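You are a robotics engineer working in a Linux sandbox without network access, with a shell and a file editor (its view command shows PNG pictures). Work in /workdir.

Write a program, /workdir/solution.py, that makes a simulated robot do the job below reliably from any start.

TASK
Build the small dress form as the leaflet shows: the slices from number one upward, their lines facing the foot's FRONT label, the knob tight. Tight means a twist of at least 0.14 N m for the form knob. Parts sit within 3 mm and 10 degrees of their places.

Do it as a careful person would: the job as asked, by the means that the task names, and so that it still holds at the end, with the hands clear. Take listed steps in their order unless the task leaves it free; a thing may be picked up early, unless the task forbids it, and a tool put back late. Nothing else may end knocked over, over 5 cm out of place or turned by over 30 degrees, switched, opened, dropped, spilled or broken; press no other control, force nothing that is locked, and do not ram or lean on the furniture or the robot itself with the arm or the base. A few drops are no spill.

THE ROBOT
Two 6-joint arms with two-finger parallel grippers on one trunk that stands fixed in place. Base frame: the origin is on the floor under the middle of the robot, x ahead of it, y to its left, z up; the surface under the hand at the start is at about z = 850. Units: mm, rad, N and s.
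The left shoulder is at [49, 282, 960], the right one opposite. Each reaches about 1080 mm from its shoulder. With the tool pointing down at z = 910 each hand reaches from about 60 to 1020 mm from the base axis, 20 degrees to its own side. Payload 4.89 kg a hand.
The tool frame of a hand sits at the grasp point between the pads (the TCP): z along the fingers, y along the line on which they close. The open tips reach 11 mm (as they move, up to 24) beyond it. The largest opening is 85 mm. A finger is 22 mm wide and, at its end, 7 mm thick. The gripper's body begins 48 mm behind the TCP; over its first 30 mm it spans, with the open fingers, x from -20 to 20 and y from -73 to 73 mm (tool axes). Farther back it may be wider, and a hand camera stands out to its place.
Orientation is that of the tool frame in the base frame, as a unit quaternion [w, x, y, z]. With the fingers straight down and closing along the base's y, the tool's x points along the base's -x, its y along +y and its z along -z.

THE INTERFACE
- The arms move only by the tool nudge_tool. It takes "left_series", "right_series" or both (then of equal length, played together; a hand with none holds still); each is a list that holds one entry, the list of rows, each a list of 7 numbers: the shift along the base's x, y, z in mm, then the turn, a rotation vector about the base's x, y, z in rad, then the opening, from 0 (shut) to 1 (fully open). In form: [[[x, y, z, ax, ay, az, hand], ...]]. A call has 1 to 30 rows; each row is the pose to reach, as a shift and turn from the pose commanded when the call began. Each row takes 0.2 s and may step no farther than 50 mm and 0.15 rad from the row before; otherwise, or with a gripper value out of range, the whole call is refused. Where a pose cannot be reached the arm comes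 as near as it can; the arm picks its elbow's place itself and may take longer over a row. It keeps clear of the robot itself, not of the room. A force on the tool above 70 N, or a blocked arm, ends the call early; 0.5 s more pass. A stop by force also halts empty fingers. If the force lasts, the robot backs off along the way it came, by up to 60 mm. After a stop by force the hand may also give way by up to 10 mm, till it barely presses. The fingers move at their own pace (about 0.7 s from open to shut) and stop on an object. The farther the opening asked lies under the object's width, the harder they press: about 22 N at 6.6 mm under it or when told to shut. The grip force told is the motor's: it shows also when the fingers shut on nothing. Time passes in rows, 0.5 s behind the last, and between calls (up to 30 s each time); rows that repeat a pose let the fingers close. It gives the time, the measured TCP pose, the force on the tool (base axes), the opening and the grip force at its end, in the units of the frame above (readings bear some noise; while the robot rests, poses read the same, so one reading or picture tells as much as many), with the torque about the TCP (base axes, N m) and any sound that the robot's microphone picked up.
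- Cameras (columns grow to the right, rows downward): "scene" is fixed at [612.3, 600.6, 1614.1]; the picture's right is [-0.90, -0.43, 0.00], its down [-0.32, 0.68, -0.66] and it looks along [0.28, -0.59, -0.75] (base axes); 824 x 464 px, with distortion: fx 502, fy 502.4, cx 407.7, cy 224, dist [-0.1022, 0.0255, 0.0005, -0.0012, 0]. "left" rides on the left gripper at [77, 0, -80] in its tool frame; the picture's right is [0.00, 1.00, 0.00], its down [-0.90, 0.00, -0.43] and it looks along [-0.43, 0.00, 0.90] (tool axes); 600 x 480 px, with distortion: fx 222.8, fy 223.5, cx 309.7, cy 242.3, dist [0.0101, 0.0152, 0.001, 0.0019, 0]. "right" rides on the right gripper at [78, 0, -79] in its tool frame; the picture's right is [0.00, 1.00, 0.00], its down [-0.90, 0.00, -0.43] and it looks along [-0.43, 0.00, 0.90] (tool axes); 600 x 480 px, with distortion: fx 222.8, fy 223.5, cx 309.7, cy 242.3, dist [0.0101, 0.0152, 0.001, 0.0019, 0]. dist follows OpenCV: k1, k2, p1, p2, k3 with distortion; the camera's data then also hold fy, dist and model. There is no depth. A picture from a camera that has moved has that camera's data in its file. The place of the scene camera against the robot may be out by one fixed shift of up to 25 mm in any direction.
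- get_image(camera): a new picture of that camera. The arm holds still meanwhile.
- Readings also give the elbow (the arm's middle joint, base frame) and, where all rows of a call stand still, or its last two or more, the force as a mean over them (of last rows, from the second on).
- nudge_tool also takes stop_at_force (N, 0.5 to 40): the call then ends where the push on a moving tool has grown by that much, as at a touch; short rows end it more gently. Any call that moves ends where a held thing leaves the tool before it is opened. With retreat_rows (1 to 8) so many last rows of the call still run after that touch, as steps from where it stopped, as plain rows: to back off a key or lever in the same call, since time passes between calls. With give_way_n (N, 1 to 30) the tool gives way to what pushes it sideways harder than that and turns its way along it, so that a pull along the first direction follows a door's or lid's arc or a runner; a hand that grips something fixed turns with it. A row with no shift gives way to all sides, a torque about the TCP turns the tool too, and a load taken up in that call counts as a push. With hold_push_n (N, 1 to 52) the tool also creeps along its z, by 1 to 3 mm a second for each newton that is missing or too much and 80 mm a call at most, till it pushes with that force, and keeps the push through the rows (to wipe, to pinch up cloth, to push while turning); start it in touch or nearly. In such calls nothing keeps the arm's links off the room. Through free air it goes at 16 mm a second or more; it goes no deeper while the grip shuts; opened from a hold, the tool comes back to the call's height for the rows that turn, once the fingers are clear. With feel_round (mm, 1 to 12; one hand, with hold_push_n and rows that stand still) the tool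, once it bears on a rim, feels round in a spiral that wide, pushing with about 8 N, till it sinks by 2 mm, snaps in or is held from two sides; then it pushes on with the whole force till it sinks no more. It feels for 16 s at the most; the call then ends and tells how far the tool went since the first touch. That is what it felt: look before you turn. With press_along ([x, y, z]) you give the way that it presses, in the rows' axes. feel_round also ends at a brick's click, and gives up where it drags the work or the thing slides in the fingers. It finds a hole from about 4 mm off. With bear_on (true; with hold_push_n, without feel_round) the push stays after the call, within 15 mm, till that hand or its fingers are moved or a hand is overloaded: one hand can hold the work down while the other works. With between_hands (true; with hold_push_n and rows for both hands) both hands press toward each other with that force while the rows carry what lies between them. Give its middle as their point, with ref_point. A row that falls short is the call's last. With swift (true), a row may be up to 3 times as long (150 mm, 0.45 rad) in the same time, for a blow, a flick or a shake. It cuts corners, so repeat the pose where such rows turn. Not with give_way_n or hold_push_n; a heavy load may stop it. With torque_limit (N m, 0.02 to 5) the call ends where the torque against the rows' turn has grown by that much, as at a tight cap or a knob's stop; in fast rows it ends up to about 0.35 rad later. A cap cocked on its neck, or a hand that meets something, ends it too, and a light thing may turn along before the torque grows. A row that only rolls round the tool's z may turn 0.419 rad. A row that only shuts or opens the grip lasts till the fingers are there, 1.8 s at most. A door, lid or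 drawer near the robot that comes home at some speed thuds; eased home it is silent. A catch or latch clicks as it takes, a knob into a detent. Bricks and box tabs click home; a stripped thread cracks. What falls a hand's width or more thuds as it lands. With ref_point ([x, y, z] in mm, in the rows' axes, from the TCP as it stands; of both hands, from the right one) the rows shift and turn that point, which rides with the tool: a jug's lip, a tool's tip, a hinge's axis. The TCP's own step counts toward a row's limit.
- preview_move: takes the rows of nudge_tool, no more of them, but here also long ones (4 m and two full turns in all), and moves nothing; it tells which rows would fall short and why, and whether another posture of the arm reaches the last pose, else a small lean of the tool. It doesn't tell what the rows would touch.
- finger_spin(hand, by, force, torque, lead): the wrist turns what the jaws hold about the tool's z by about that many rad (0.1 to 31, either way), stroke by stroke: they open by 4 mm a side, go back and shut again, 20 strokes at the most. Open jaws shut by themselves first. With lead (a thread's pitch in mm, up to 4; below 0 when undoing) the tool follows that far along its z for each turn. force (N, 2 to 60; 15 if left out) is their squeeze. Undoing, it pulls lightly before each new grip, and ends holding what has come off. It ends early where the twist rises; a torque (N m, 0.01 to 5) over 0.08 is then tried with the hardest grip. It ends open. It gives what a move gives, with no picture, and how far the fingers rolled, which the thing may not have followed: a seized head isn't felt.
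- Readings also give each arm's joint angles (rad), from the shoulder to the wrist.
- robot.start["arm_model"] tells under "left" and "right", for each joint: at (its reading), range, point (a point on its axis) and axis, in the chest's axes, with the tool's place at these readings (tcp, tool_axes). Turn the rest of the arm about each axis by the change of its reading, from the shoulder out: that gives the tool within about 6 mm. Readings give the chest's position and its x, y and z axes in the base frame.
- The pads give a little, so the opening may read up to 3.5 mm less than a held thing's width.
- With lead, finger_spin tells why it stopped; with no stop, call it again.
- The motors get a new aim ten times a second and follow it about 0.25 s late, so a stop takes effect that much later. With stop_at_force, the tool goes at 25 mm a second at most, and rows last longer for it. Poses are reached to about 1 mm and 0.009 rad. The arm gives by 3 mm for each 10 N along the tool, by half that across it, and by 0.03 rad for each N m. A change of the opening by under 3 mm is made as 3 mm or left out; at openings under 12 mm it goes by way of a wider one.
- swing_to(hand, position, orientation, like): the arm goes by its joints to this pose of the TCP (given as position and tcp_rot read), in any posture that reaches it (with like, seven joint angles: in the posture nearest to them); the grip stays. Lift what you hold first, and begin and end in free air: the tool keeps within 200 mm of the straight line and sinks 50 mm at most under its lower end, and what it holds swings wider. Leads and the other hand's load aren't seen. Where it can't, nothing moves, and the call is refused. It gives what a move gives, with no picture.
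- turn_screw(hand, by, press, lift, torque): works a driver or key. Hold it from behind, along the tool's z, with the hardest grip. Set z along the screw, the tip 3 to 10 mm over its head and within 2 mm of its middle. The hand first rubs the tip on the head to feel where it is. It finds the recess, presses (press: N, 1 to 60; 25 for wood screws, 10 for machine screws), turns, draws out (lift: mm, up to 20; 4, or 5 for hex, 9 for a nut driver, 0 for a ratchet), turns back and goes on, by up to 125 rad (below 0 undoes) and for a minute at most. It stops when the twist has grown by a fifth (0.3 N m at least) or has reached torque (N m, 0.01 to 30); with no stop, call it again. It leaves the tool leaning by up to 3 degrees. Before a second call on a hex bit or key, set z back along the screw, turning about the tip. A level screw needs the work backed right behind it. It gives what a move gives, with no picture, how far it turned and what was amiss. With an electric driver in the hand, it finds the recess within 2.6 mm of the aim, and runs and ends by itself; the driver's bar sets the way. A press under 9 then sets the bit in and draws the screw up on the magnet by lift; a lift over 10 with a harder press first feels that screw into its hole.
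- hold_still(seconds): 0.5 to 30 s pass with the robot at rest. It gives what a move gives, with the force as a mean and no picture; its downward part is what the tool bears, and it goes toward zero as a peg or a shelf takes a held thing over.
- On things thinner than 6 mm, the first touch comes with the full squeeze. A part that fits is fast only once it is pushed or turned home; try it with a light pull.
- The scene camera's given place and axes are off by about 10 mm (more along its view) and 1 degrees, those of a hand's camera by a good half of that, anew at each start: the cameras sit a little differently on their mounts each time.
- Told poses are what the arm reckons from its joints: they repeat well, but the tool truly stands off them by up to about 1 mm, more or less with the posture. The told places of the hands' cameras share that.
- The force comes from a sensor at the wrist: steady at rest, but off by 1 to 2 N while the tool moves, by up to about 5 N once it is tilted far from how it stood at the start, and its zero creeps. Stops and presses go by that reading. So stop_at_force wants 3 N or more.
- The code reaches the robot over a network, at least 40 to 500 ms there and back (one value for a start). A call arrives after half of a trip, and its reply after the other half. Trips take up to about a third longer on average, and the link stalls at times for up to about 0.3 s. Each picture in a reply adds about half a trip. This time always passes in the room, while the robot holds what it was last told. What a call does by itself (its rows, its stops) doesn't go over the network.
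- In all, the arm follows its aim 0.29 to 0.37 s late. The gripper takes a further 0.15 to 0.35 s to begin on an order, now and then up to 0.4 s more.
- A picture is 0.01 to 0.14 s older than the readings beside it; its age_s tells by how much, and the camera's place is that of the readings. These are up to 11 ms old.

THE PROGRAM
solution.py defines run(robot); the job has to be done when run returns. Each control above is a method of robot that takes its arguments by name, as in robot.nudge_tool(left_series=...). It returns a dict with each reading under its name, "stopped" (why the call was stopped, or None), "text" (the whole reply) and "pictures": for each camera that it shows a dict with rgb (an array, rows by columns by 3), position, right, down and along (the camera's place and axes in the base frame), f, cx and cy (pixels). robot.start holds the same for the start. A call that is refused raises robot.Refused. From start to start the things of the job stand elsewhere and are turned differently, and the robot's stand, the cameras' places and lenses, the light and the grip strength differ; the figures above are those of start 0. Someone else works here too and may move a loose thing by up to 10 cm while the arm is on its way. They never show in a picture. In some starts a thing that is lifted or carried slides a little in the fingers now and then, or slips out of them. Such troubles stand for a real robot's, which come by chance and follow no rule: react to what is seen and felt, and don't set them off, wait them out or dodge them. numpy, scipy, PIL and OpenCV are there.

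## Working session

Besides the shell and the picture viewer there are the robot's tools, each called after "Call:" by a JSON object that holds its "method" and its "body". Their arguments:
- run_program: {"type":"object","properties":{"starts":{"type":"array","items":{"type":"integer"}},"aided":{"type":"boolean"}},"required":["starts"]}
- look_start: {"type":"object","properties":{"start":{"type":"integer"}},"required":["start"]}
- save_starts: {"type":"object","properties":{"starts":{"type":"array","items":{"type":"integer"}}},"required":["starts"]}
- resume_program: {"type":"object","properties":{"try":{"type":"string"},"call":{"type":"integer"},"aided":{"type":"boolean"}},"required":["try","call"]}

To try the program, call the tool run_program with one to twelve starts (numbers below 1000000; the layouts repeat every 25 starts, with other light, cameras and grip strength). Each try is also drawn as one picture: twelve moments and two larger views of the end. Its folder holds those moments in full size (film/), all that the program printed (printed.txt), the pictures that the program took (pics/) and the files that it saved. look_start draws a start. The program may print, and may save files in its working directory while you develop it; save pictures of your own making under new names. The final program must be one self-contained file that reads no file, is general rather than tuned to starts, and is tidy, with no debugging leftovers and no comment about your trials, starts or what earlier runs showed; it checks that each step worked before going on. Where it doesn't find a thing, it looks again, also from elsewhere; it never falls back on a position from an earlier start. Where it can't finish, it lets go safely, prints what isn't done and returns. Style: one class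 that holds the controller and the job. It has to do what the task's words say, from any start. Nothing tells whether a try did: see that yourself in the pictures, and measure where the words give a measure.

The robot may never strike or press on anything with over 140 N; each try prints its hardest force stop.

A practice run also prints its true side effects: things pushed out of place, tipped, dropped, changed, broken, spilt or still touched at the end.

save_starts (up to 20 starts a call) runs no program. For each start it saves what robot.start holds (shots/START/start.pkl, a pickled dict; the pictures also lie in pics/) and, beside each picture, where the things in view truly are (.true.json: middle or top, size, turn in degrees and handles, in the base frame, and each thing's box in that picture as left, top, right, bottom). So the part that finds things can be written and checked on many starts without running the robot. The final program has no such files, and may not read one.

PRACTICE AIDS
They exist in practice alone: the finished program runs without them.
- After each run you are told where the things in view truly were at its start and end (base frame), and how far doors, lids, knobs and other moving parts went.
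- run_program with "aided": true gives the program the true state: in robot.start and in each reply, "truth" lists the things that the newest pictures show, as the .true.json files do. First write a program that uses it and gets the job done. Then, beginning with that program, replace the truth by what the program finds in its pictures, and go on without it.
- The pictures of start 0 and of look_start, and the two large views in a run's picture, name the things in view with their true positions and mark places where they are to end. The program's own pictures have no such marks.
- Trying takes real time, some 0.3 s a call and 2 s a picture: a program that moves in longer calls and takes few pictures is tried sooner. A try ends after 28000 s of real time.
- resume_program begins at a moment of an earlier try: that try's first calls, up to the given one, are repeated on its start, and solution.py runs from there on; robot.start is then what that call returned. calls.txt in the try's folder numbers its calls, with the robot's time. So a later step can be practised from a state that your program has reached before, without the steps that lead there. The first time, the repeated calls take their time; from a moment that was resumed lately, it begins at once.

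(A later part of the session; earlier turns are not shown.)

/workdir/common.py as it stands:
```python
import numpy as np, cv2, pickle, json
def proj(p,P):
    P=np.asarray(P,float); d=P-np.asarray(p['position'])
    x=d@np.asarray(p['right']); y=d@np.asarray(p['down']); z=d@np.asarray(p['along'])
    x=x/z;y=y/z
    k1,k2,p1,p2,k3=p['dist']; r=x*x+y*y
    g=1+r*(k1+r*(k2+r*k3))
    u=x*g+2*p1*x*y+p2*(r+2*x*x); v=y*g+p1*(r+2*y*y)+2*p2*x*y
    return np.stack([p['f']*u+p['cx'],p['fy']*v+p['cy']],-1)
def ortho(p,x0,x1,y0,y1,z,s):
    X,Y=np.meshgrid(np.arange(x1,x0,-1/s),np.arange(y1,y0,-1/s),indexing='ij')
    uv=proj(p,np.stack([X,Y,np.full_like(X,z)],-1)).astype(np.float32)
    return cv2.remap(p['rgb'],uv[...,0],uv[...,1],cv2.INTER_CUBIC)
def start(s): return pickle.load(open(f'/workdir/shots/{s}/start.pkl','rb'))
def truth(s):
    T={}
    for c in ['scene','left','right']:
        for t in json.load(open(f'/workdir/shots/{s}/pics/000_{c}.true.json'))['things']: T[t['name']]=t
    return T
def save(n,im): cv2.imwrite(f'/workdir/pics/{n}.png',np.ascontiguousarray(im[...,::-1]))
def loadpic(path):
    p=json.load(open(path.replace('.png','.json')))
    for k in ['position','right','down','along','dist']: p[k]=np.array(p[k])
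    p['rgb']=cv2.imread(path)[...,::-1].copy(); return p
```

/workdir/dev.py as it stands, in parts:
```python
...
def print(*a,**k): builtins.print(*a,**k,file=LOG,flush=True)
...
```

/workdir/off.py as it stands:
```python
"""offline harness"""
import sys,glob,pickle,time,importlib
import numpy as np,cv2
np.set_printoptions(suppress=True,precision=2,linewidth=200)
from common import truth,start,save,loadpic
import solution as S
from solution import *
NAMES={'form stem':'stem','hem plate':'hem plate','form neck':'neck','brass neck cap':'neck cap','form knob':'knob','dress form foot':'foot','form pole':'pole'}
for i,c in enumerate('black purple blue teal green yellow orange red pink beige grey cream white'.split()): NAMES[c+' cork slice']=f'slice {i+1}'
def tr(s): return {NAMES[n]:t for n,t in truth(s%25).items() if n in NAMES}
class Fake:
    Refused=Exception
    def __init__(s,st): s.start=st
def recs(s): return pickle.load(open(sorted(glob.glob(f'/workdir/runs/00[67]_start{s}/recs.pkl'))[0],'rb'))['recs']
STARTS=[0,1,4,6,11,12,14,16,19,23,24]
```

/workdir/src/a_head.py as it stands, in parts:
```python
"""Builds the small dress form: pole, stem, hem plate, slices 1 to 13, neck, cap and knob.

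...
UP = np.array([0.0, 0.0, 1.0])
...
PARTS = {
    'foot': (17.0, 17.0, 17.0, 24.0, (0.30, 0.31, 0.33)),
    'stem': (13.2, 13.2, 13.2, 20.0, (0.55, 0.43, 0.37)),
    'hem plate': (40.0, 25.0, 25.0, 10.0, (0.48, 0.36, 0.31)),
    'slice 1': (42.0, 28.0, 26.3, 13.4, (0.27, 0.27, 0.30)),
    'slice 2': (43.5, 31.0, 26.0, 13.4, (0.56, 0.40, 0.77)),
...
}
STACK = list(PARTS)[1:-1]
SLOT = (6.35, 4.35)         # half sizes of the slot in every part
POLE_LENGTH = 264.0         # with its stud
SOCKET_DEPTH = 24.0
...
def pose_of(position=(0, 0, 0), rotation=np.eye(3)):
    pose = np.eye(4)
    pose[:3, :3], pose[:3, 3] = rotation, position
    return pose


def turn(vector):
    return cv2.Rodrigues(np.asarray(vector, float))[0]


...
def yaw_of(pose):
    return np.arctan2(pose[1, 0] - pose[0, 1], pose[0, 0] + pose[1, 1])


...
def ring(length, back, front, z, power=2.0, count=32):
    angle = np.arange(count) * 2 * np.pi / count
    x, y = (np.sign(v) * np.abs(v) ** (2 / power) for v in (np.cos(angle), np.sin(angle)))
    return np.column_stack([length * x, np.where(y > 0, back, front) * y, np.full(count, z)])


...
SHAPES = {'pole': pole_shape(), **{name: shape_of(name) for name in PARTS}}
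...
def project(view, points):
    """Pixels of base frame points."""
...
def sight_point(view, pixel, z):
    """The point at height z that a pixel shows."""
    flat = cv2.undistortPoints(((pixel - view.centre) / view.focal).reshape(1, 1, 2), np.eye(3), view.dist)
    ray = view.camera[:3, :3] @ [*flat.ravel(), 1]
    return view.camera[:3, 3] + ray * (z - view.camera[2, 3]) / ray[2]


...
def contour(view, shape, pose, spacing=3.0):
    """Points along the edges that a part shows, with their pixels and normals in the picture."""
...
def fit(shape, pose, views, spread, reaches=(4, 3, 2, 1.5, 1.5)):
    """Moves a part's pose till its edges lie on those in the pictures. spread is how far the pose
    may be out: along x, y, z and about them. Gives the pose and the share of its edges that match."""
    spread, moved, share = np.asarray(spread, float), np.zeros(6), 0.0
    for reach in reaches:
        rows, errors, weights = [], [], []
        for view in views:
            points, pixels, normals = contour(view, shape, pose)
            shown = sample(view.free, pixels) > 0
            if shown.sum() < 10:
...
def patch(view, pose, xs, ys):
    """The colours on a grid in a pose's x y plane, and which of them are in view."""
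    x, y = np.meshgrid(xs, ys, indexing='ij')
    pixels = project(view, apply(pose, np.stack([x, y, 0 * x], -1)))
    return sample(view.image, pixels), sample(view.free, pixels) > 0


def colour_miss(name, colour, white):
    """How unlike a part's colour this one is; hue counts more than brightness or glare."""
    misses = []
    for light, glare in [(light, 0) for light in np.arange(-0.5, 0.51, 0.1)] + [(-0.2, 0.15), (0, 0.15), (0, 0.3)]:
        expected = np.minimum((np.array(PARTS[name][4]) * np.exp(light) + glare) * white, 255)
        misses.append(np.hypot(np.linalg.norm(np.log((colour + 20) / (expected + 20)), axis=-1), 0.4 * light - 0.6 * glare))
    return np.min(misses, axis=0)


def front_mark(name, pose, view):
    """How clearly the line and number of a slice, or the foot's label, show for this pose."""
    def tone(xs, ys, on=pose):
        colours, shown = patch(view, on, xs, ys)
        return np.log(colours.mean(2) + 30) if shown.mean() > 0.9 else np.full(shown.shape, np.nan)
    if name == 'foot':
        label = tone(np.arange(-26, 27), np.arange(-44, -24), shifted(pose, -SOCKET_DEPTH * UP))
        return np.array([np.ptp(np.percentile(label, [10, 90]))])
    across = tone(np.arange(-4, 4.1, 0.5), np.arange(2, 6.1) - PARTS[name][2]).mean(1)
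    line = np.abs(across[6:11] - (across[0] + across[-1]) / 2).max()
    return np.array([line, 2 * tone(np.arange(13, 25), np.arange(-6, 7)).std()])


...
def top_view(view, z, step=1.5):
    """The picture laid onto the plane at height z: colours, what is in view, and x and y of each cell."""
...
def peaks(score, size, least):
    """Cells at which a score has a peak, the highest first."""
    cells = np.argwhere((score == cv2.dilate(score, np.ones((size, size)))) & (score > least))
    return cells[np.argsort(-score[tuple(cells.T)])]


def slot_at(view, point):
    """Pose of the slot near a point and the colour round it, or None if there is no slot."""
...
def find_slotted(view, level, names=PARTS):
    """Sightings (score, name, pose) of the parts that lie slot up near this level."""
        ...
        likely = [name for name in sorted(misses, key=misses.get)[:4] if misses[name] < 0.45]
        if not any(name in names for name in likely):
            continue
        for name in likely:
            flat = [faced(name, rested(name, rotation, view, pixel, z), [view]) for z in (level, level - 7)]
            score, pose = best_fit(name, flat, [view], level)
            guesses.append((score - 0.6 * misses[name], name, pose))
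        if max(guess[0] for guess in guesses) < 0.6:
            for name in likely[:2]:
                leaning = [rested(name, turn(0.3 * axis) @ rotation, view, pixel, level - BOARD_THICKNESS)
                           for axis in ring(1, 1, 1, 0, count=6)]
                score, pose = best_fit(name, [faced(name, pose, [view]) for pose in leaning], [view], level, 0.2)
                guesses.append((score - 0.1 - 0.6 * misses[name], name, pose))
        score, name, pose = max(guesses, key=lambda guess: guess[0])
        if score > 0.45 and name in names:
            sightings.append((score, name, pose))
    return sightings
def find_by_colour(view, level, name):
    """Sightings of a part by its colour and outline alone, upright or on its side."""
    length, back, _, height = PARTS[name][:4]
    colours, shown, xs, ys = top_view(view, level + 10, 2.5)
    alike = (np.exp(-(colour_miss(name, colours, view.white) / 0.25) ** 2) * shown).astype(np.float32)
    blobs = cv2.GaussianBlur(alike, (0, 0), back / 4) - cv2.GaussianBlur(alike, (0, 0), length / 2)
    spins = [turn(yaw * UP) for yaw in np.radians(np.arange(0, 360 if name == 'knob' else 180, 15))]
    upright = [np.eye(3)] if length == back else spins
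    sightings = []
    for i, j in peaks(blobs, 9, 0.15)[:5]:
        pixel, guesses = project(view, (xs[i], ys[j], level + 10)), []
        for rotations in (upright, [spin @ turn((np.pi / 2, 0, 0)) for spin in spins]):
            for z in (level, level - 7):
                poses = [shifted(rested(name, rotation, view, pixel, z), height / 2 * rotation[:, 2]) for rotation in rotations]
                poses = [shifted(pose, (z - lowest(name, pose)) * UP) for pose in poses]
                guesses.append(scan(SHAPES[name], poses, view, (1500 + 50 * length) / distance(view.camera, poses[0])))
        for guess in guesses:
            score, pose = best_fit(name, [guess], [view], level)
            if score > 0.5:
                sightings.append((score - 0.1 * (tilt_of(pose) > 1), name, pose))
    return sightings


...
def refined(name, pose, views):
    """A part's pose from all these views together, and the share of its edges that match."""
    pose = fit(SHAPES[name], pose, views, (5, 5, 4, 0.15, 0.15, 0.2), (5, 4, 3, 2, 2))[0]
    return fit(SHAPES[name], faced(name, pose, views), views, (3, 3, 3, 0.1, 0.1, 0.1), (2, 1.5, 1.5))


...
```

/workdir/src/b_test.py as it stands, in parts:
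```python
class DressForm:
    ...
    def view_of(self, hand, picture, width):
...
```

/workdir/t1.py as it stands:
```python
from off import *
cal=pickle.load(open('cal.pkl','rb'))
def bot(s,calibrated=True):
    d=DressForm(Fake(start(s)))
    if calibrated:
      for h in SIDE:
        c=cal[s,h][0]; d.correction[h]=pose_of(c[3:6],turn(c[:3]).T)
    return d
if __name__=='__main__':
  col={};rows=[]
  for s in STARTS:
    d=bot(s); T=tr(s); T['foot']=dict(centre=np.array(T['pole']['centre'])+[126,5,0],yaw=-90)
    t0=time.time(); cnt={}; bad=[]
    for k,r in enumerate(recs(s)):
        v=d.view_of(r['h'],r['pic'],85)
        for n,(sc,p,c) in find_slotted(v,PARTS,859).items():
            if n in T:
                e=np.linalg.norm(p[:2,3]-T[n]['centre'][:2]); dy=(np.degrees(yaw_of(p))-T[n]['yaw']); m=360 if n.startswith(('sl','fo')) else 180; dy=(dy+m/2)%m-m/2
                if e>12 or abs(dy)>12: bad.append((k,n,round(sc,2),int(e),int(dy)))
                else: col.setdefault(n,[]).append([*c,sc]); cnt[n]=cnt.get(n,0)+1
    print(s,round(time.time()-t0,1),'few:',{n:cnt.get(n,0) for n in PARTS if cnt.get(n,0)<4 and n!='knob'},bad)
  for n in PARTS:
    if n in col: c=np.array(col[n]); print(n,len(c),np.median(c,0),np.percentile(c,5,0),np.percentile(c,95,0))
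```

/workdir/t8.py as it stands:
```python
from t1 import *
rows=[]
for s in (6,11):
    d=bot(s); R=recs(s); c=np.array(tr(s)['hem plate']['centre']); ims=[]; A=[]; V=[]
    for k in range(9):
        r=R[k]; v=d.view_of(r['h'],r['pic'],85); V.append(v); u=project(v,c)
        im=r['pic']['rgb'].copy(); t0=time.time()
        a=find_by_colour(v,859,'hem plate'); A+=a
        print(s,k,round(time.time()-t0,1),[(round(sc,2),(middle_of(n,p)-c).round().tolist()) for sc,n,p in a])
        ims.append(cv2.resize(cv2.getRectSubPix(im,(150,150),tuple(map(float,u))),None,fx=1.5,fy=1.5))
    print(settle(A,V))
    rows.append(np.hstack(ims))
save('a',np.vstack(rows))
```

View /workdir/pics/a.png

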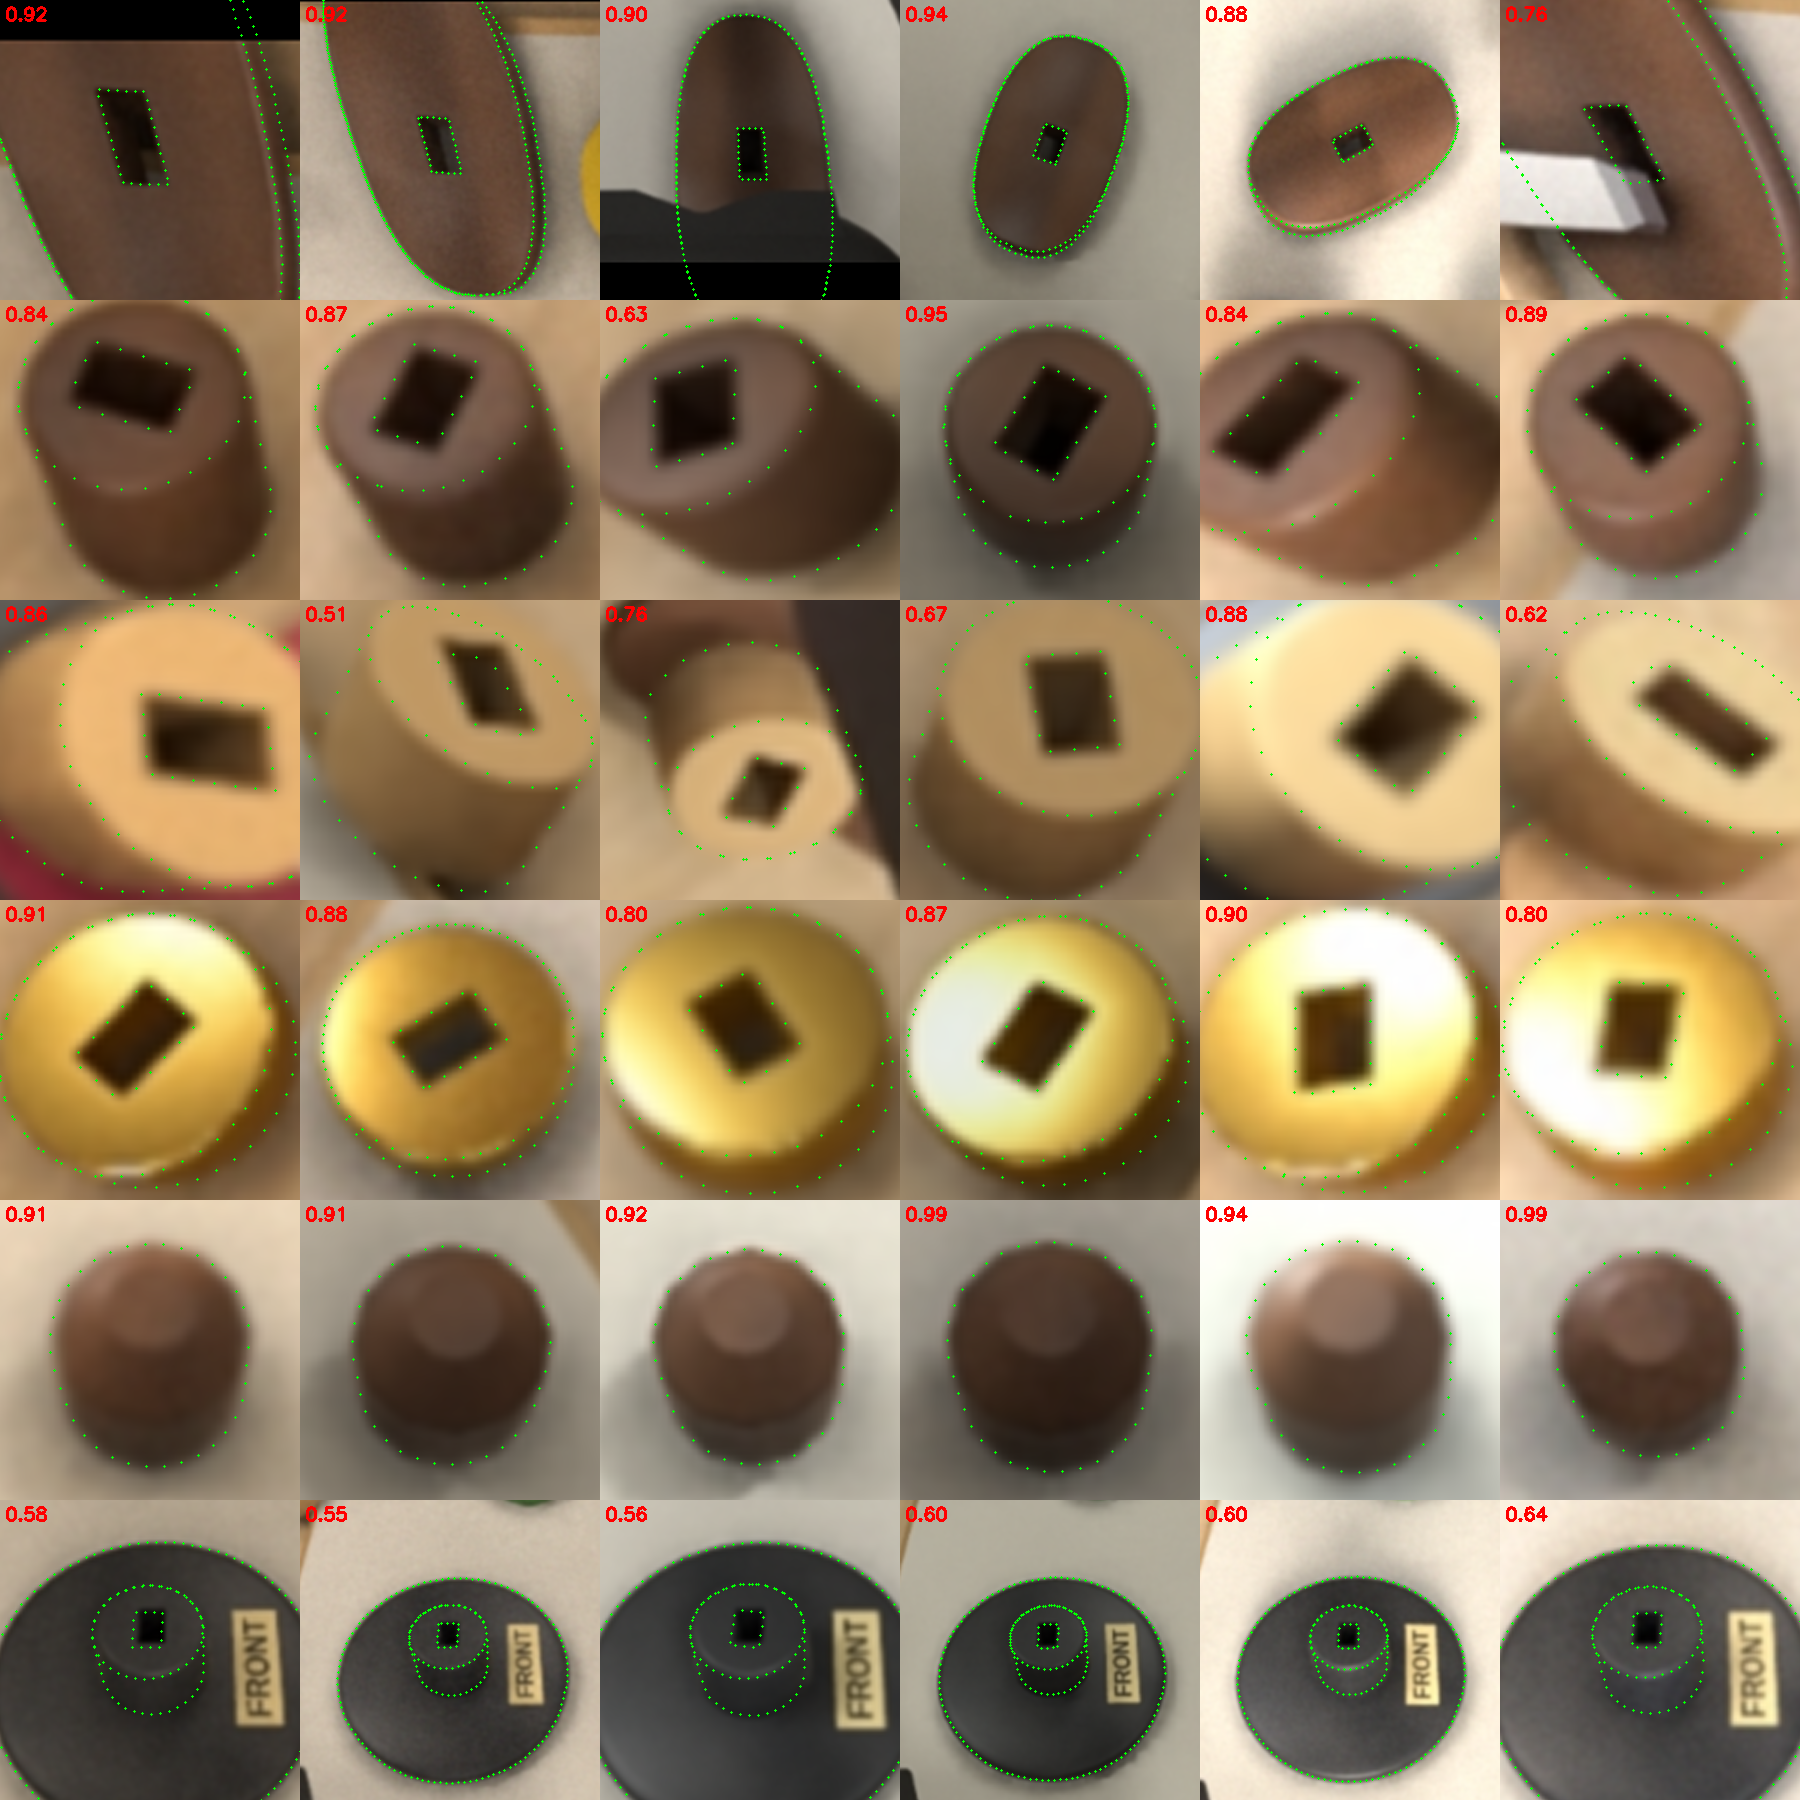

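```bash
cd /workdir && cat > t10.py <<'E'
from t1 import *
ims=[]
for s,k in ((6,4),(6,2),(11,0),(11,6)):
    d=bot(s); r=recs(s)[k]; v=d.view_of(r['h'],r['pic'],85); c=np.array(tr(s)['hem plate']['centre']); name='hem plate'
    colours, shown, xs, ys = top_view(v, 869, 2.5)
    alike = (np.exp(-(colour_miss(name, colours, v.white) / 0.25) ** 2) * shown).astype(np.float32)
    blobs = cv2.GaussianBlur(alike, (0, 0), 25/4) - cv2.GaussianBlur(alike, (0, 0), 20)
    print(c,[(int(xs[i]),int(ys[j]),round(float(blobs[i,j]),2)) for i,j in peaks(blobs,9,0.1)[:6]], patch(v,pose_of(c+[15,10,5]),[0.],[0.])[0]/v.white)
    ims.append(cv2.resize(np.vstack([colours,np.dstack([alike*255]*3)]).astype(np.uint8),(400,800)))
    print([(round(a,2),n,p[:3,3].round()) for a,n,p in find_slotted(v,859,['hem plate'])])
save('a',np.hstack(ims))
E
python3 t10.py
```

```text
[667.  61. 864.] [(596, 0, 0.34), (601, 92, 0.28), (648, 57, 0.27), (1001, 132, 0.26), (541, 77, 0.22), (691, 77, 0.19)] [[[0.31 0.28 0.27]]]
[]
[667.  61. 864.] [(583, 290, 0.4), (583, 240, 0.39), (498, 373, 0.39), (918, 225, 0.35), (550, 415, 0.3), (1000, 398, 0.24)] [[[0.56 0.56 0.59]]]
[]
[686. 405. 863.] [(692, 382, 0.39), (907, 97, 0.28), (679, 54, 0.21), (999, 52, 0.21), (992, 357, 0.2), (772, 204, 0.17)] [[[0.68 0.58 0.56]]]
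[]
[686. 405. 863.] [(692, 378, 0.34), (907, 103, 0.3), (769, 206, 0.25), (897, 436, 0.2), (977, 358, 0.2), (997, 141, 0.19)] [[[0.8  0.75 0.81]]]
[]
```

View /workdir/pics/a.png

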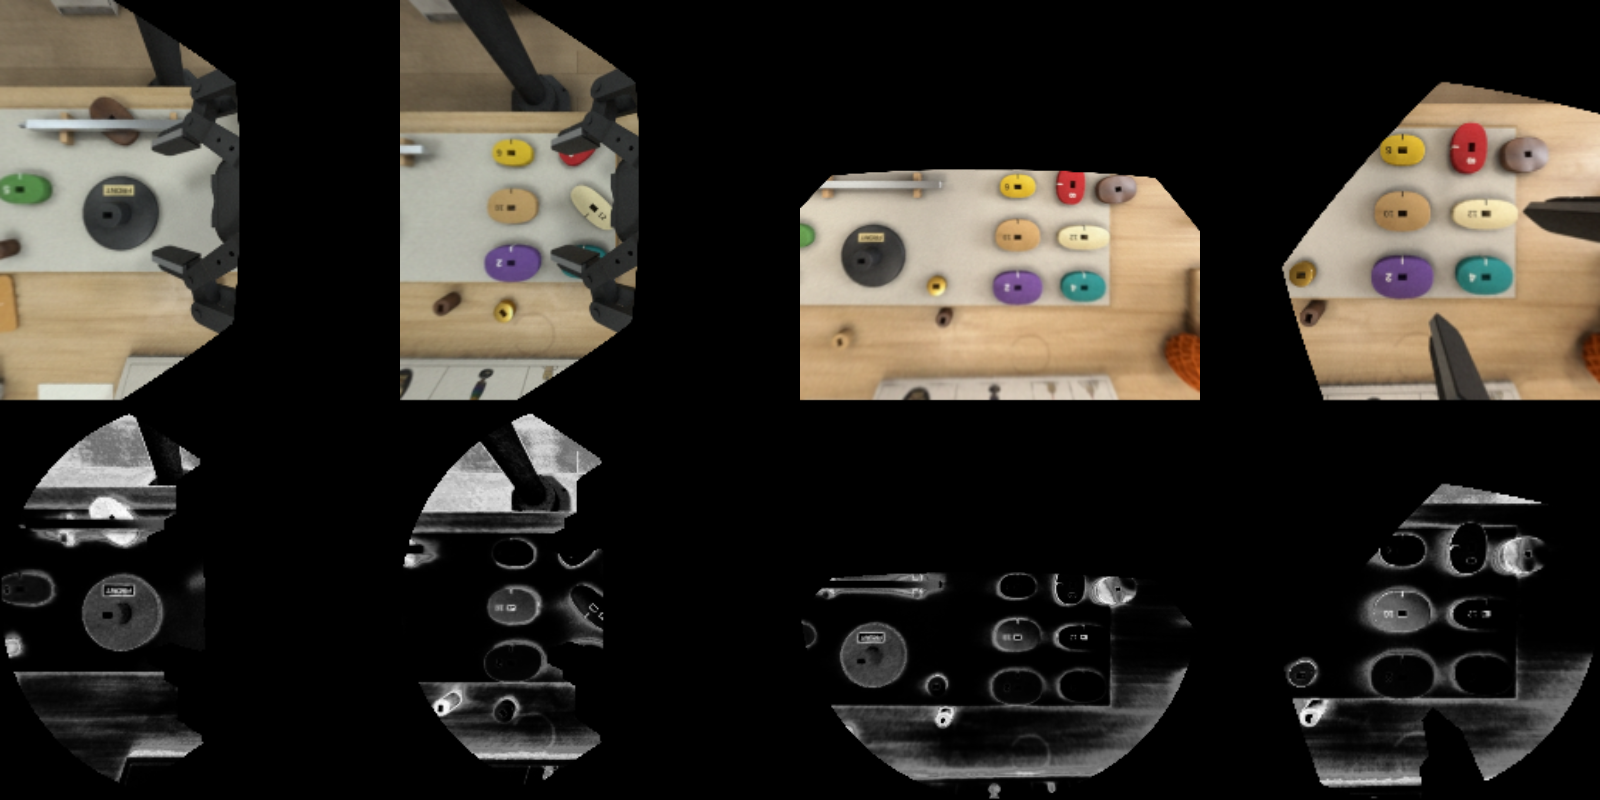

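```bash
cd /workdir && python3 - <<'E'
s=open('src/a_head.py').read()
a=s.index('def colour_miss('); b=s.index('def front_mark(')
s=s[:a]+'''def colour_miss(name, colour, white):
    """How unlike a part's colour this one is; hue counts more than brightness or glare."""
    looks = [(light, 0) for light in np.arange(-0.5, 0.51, 0.1)]
    looks += [(-0.1, glare) for glare in (0.15, 0.3, 0.45) if name in ('stem', 'hem plate', 'knob')]
    misses = []
    for light, glare in looks:
        expected = np.minimum((np.exp(light) * np.array(PARTS[name][4]) + glare * np.array(GLARE)) * white, 255)
        misses.append(np.hypot(np.linalg.norm(np.log((colour + 20) / (expected + 20)), axis=-1), 0.4 * (light - glare)))
    return np.min(misses, axis=0)


'''+s[b:]
s=s.replace("STACK = list(PARTS)[1:-1]\n","STACK = list(PARTS)[1:-1]\nGLARE = (0.9, 1.0, 1.15)\n")
s=s.replace("for name in likely[:2]:","for name in likely[:3]:")
s=s.replace("peaks(blobs, 9, 0.15)[:5]","peaks(blobs, 9, 0.15)[:8]")
s=s.replace("for rotations in (upright, [spin @ turn((np.pi / 2, 0, 0)) for spin in spins]):","for rotations in [upright] + [[spin @ turn((np.pi / 2, 0, 0)) for spin in spins]] * (height > length):")
open('src/a_head.py','w').write(s)
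E
cat src/a_head.py src/b_test.py > solution.py; python3 t10.py; python3 t8.py
```

```text
[667.  61. 864.] [(598, 0, 0.3), (651, 57, 0.25), (598, 94, 0.24), (1006, 122, 0.22), (688, 79, 0.22), (546, 77, 0.19)] [[[0.31 0.28 0.27]]]
[]
[667.  61. 864.] [(585, 290, 0.38), (583, 238, 0.38), (920, 225, 0.31), (485, 363, 0.29), (548, 418, 0.29), (800, 443, 0.22)] [[[0.56 0.56 0.59]]]
[]
[686. 405. 863.] [(689, 379, 0.36), (682, 64, 0.23), (907, 99, 0.22), (1009, 77, 0.15), (682, 282, 0.14), (769, 184, 0.14)] [[[0.68 0.58 0.56]]]
[]
[686. 405. 863.] [(689, 381, 0.33), (907, 103, 0.27), (769, 191, 0.2), (607, 301, 0.19), (679, 278, 0.15), (997, 226, 0.14)] [[[0.8  0.75 0.81]]]
[]
6 0 0.4 []
6 1 0.3 [(np.float64(0.5), [368.0, 84.0, 1.0]), (np.float64(0.59), [376.0, 73.0, -5.0])]
6 2 0.5 []
6 3 0.6 []
6 4 0.6 [(np.float64(0.73), [3.0, 3.0, 1.0]), (np.float64(0.77), [-1.0, -1.0, -2.0])]
6 5 0.6 []
6 6 0.5 []
6 7 0.2 []
6 8 0.5 []
{'hem plate': array([[  0.69,  -0.73,   0.  , 666.56],
       [  0.73,   0.69,  -0.02,  59.99],
       [  0.01,   0.01,   1.  , 867.05],
       [  0.  ,   0.  ,   0.  ,   1.  ]])}
11 0 0.2 []
11 1 0.3 [(np.float64(0.59), [367.0, -365.0, 3.0])]
11 2 0.6 []
11 3 1.1 []
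11 4 0.6 []
11 5 0.9 []
11 6 0.5 [(np.float64(0.51), [1.0, -2.0, 1.0])]
11 7 1.1 []
11 8 0.5 []
{'hem plate': array([[ -0.1 ,  -0.99,   0.04, 686.52],
       [  0.99,  -0.1 ,   0.09, 404.47],
       [ -0.08,   0.05,   1.  , 864.11],
       [  0.  ,   0.  ,   0.  ,   1.  ]])}
```

```bash
cd /workdir && cat > t10.py <<'E'
from t1 import *
s=11; d=bot(s); T=tr(s)['hem plate']; print(T); c=np.array(T['centre']); name='hem plate'
V=[d.view_of(r['h'],r['pic'],85) for r in recs(s)]
V=[V[k] for k in (0,2,6,7)]
best=max((refined(name,pose_of(c+[0,0,5],turn(0.25*a)@turn(np.radians(-83)*UP)),V) for a in ring(1,1,1,0,count=6)),key=lambda f:f[1]); print(best)
p=best[0]; L=[]
for v in V:
    pt=sight_point(v,project(v,p[:3,3]),872); sl=slot_at(v,pt)
    if sl: print({n:round(float(colour_miss(n,sl[1],v.white)),2) for n in PARTS if colour_miss(n,sl[1],v.white)<0.45}, np.degrees(yaw_of(sl[0])))
    else: print(None)
    u=project(v,p[:3,3]); k=4
    M=np.array([[k,0,225-k*u[0]],[0,k,225-k*u[1]]],float)
    im=cv2.warpAffine(v.image,M,(450,450),flags=cv2.INTER_CUBIC).clip(0,255).astype(np.uint8)
    for q in contour(v,SHAPES[name],p)[1]: cv2.circle(im,tuple((M@[*q,1]).round().astype(int)),1,(0,255,0),-1)
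    L.append(im)
save('a',np.hstack(L))
E
python3 t10.py
```

```text
{'name': 'hem plate', 'centre': [686.0, 405.0, 863.0], 'size': [80.0, 50.0, 10.0], 'yaw': -83.0, 'tilt': 12, 'foot_top_z': [849.0, 877.0]}
(array([[  0.13,   0.99,  -0.  , 686.17],
       [ -0.97,   0.13,   0.22, 406.25],
       [  0.22,  -0.02,   0.97, 867.29],
       [  0.  ,   0.  ,   0.  ,   1.  ]]), np.float32(0.90828484))
{'stem': 0.17, 'hem plate': 0.24, 'slice 2': 0.4, 'slice 5': 0.42, 'slice 9': 0.2, 'slice 10': 0.31, 'slice 11': 0.1, 'slice 12': 0.2, 'slice 13': 0.21, 'neck': 0.3, 'knob': 0.24} 90.0
None
{'stem': 0.25, 'hem plate': 0.23, 'slice 2': 0.38, 'slice 5': 0.44, 'slice 9': 0.22, 'slice 10': 0.36, 'slice 11': 0.07, 'slice 12': 0.19, 'slice 13': 0.17, 'neck': 0.35, 'knob': 0.23} 90.0
None
```

View /workdir/pics/a.png

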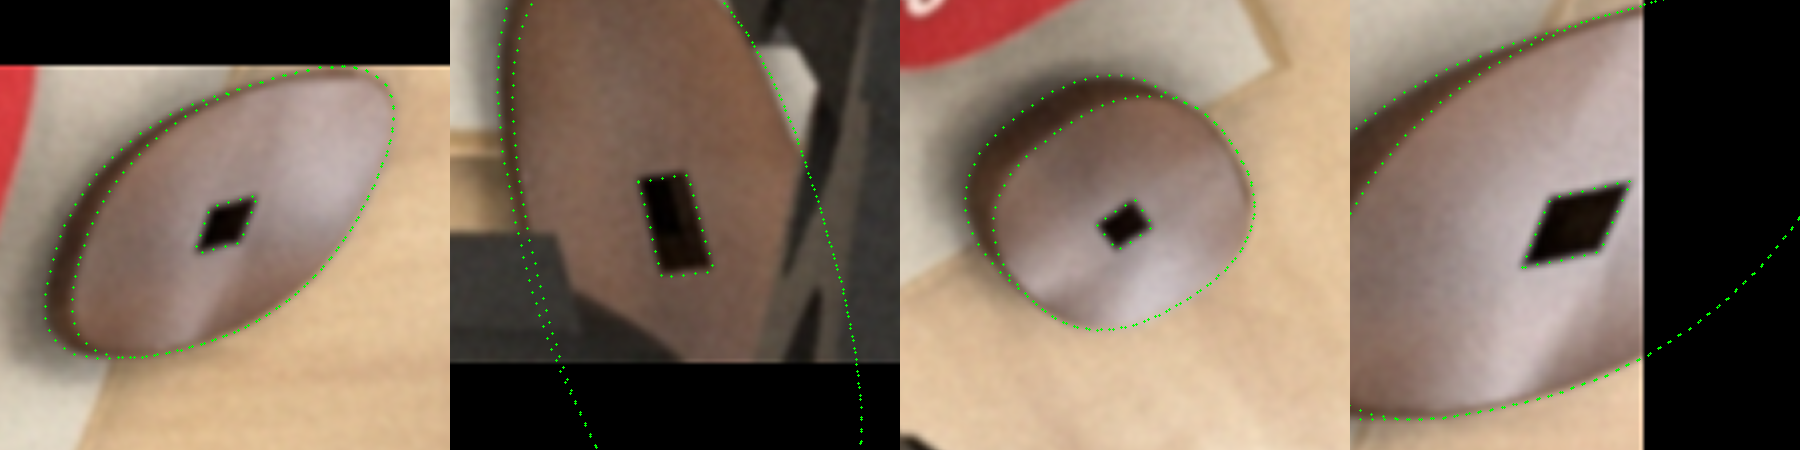

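```bash
cd /workdir && cat > t11.py <<'E'
from off import *
from common import ortho
ims=[]
for s in range(25):
    c=np.array(tr(s)['pole']['centre']); F=c+[126,5,0]
    im=ortho(start(s)['pictures']['scene'],F[0]-200,F[0]+300,F[1]-700,F[1]+700,860,0.4).copy()
    for y in (-426,426,-526,526): cv2.line(im,(int((700-y)*0.4),0),(int((700-y)*0.4),200),(0,0,255),1)
    cv2.line(im,(0,int((300-216)*.4)),(560,int((300-216)*.4)),(0,0,255),1)
    cv2.putText(im,str(s),(5,190),0,0.7,(255,0,0),2); ims.append(im[:200,:560])
ims+=[ims[0]*0]*3
save('a',np.vstack([np.hstack(ims[i:i+4]) for i in range(0,28,4)]))
E
python3 t11.py
```

```text
(no output)
```

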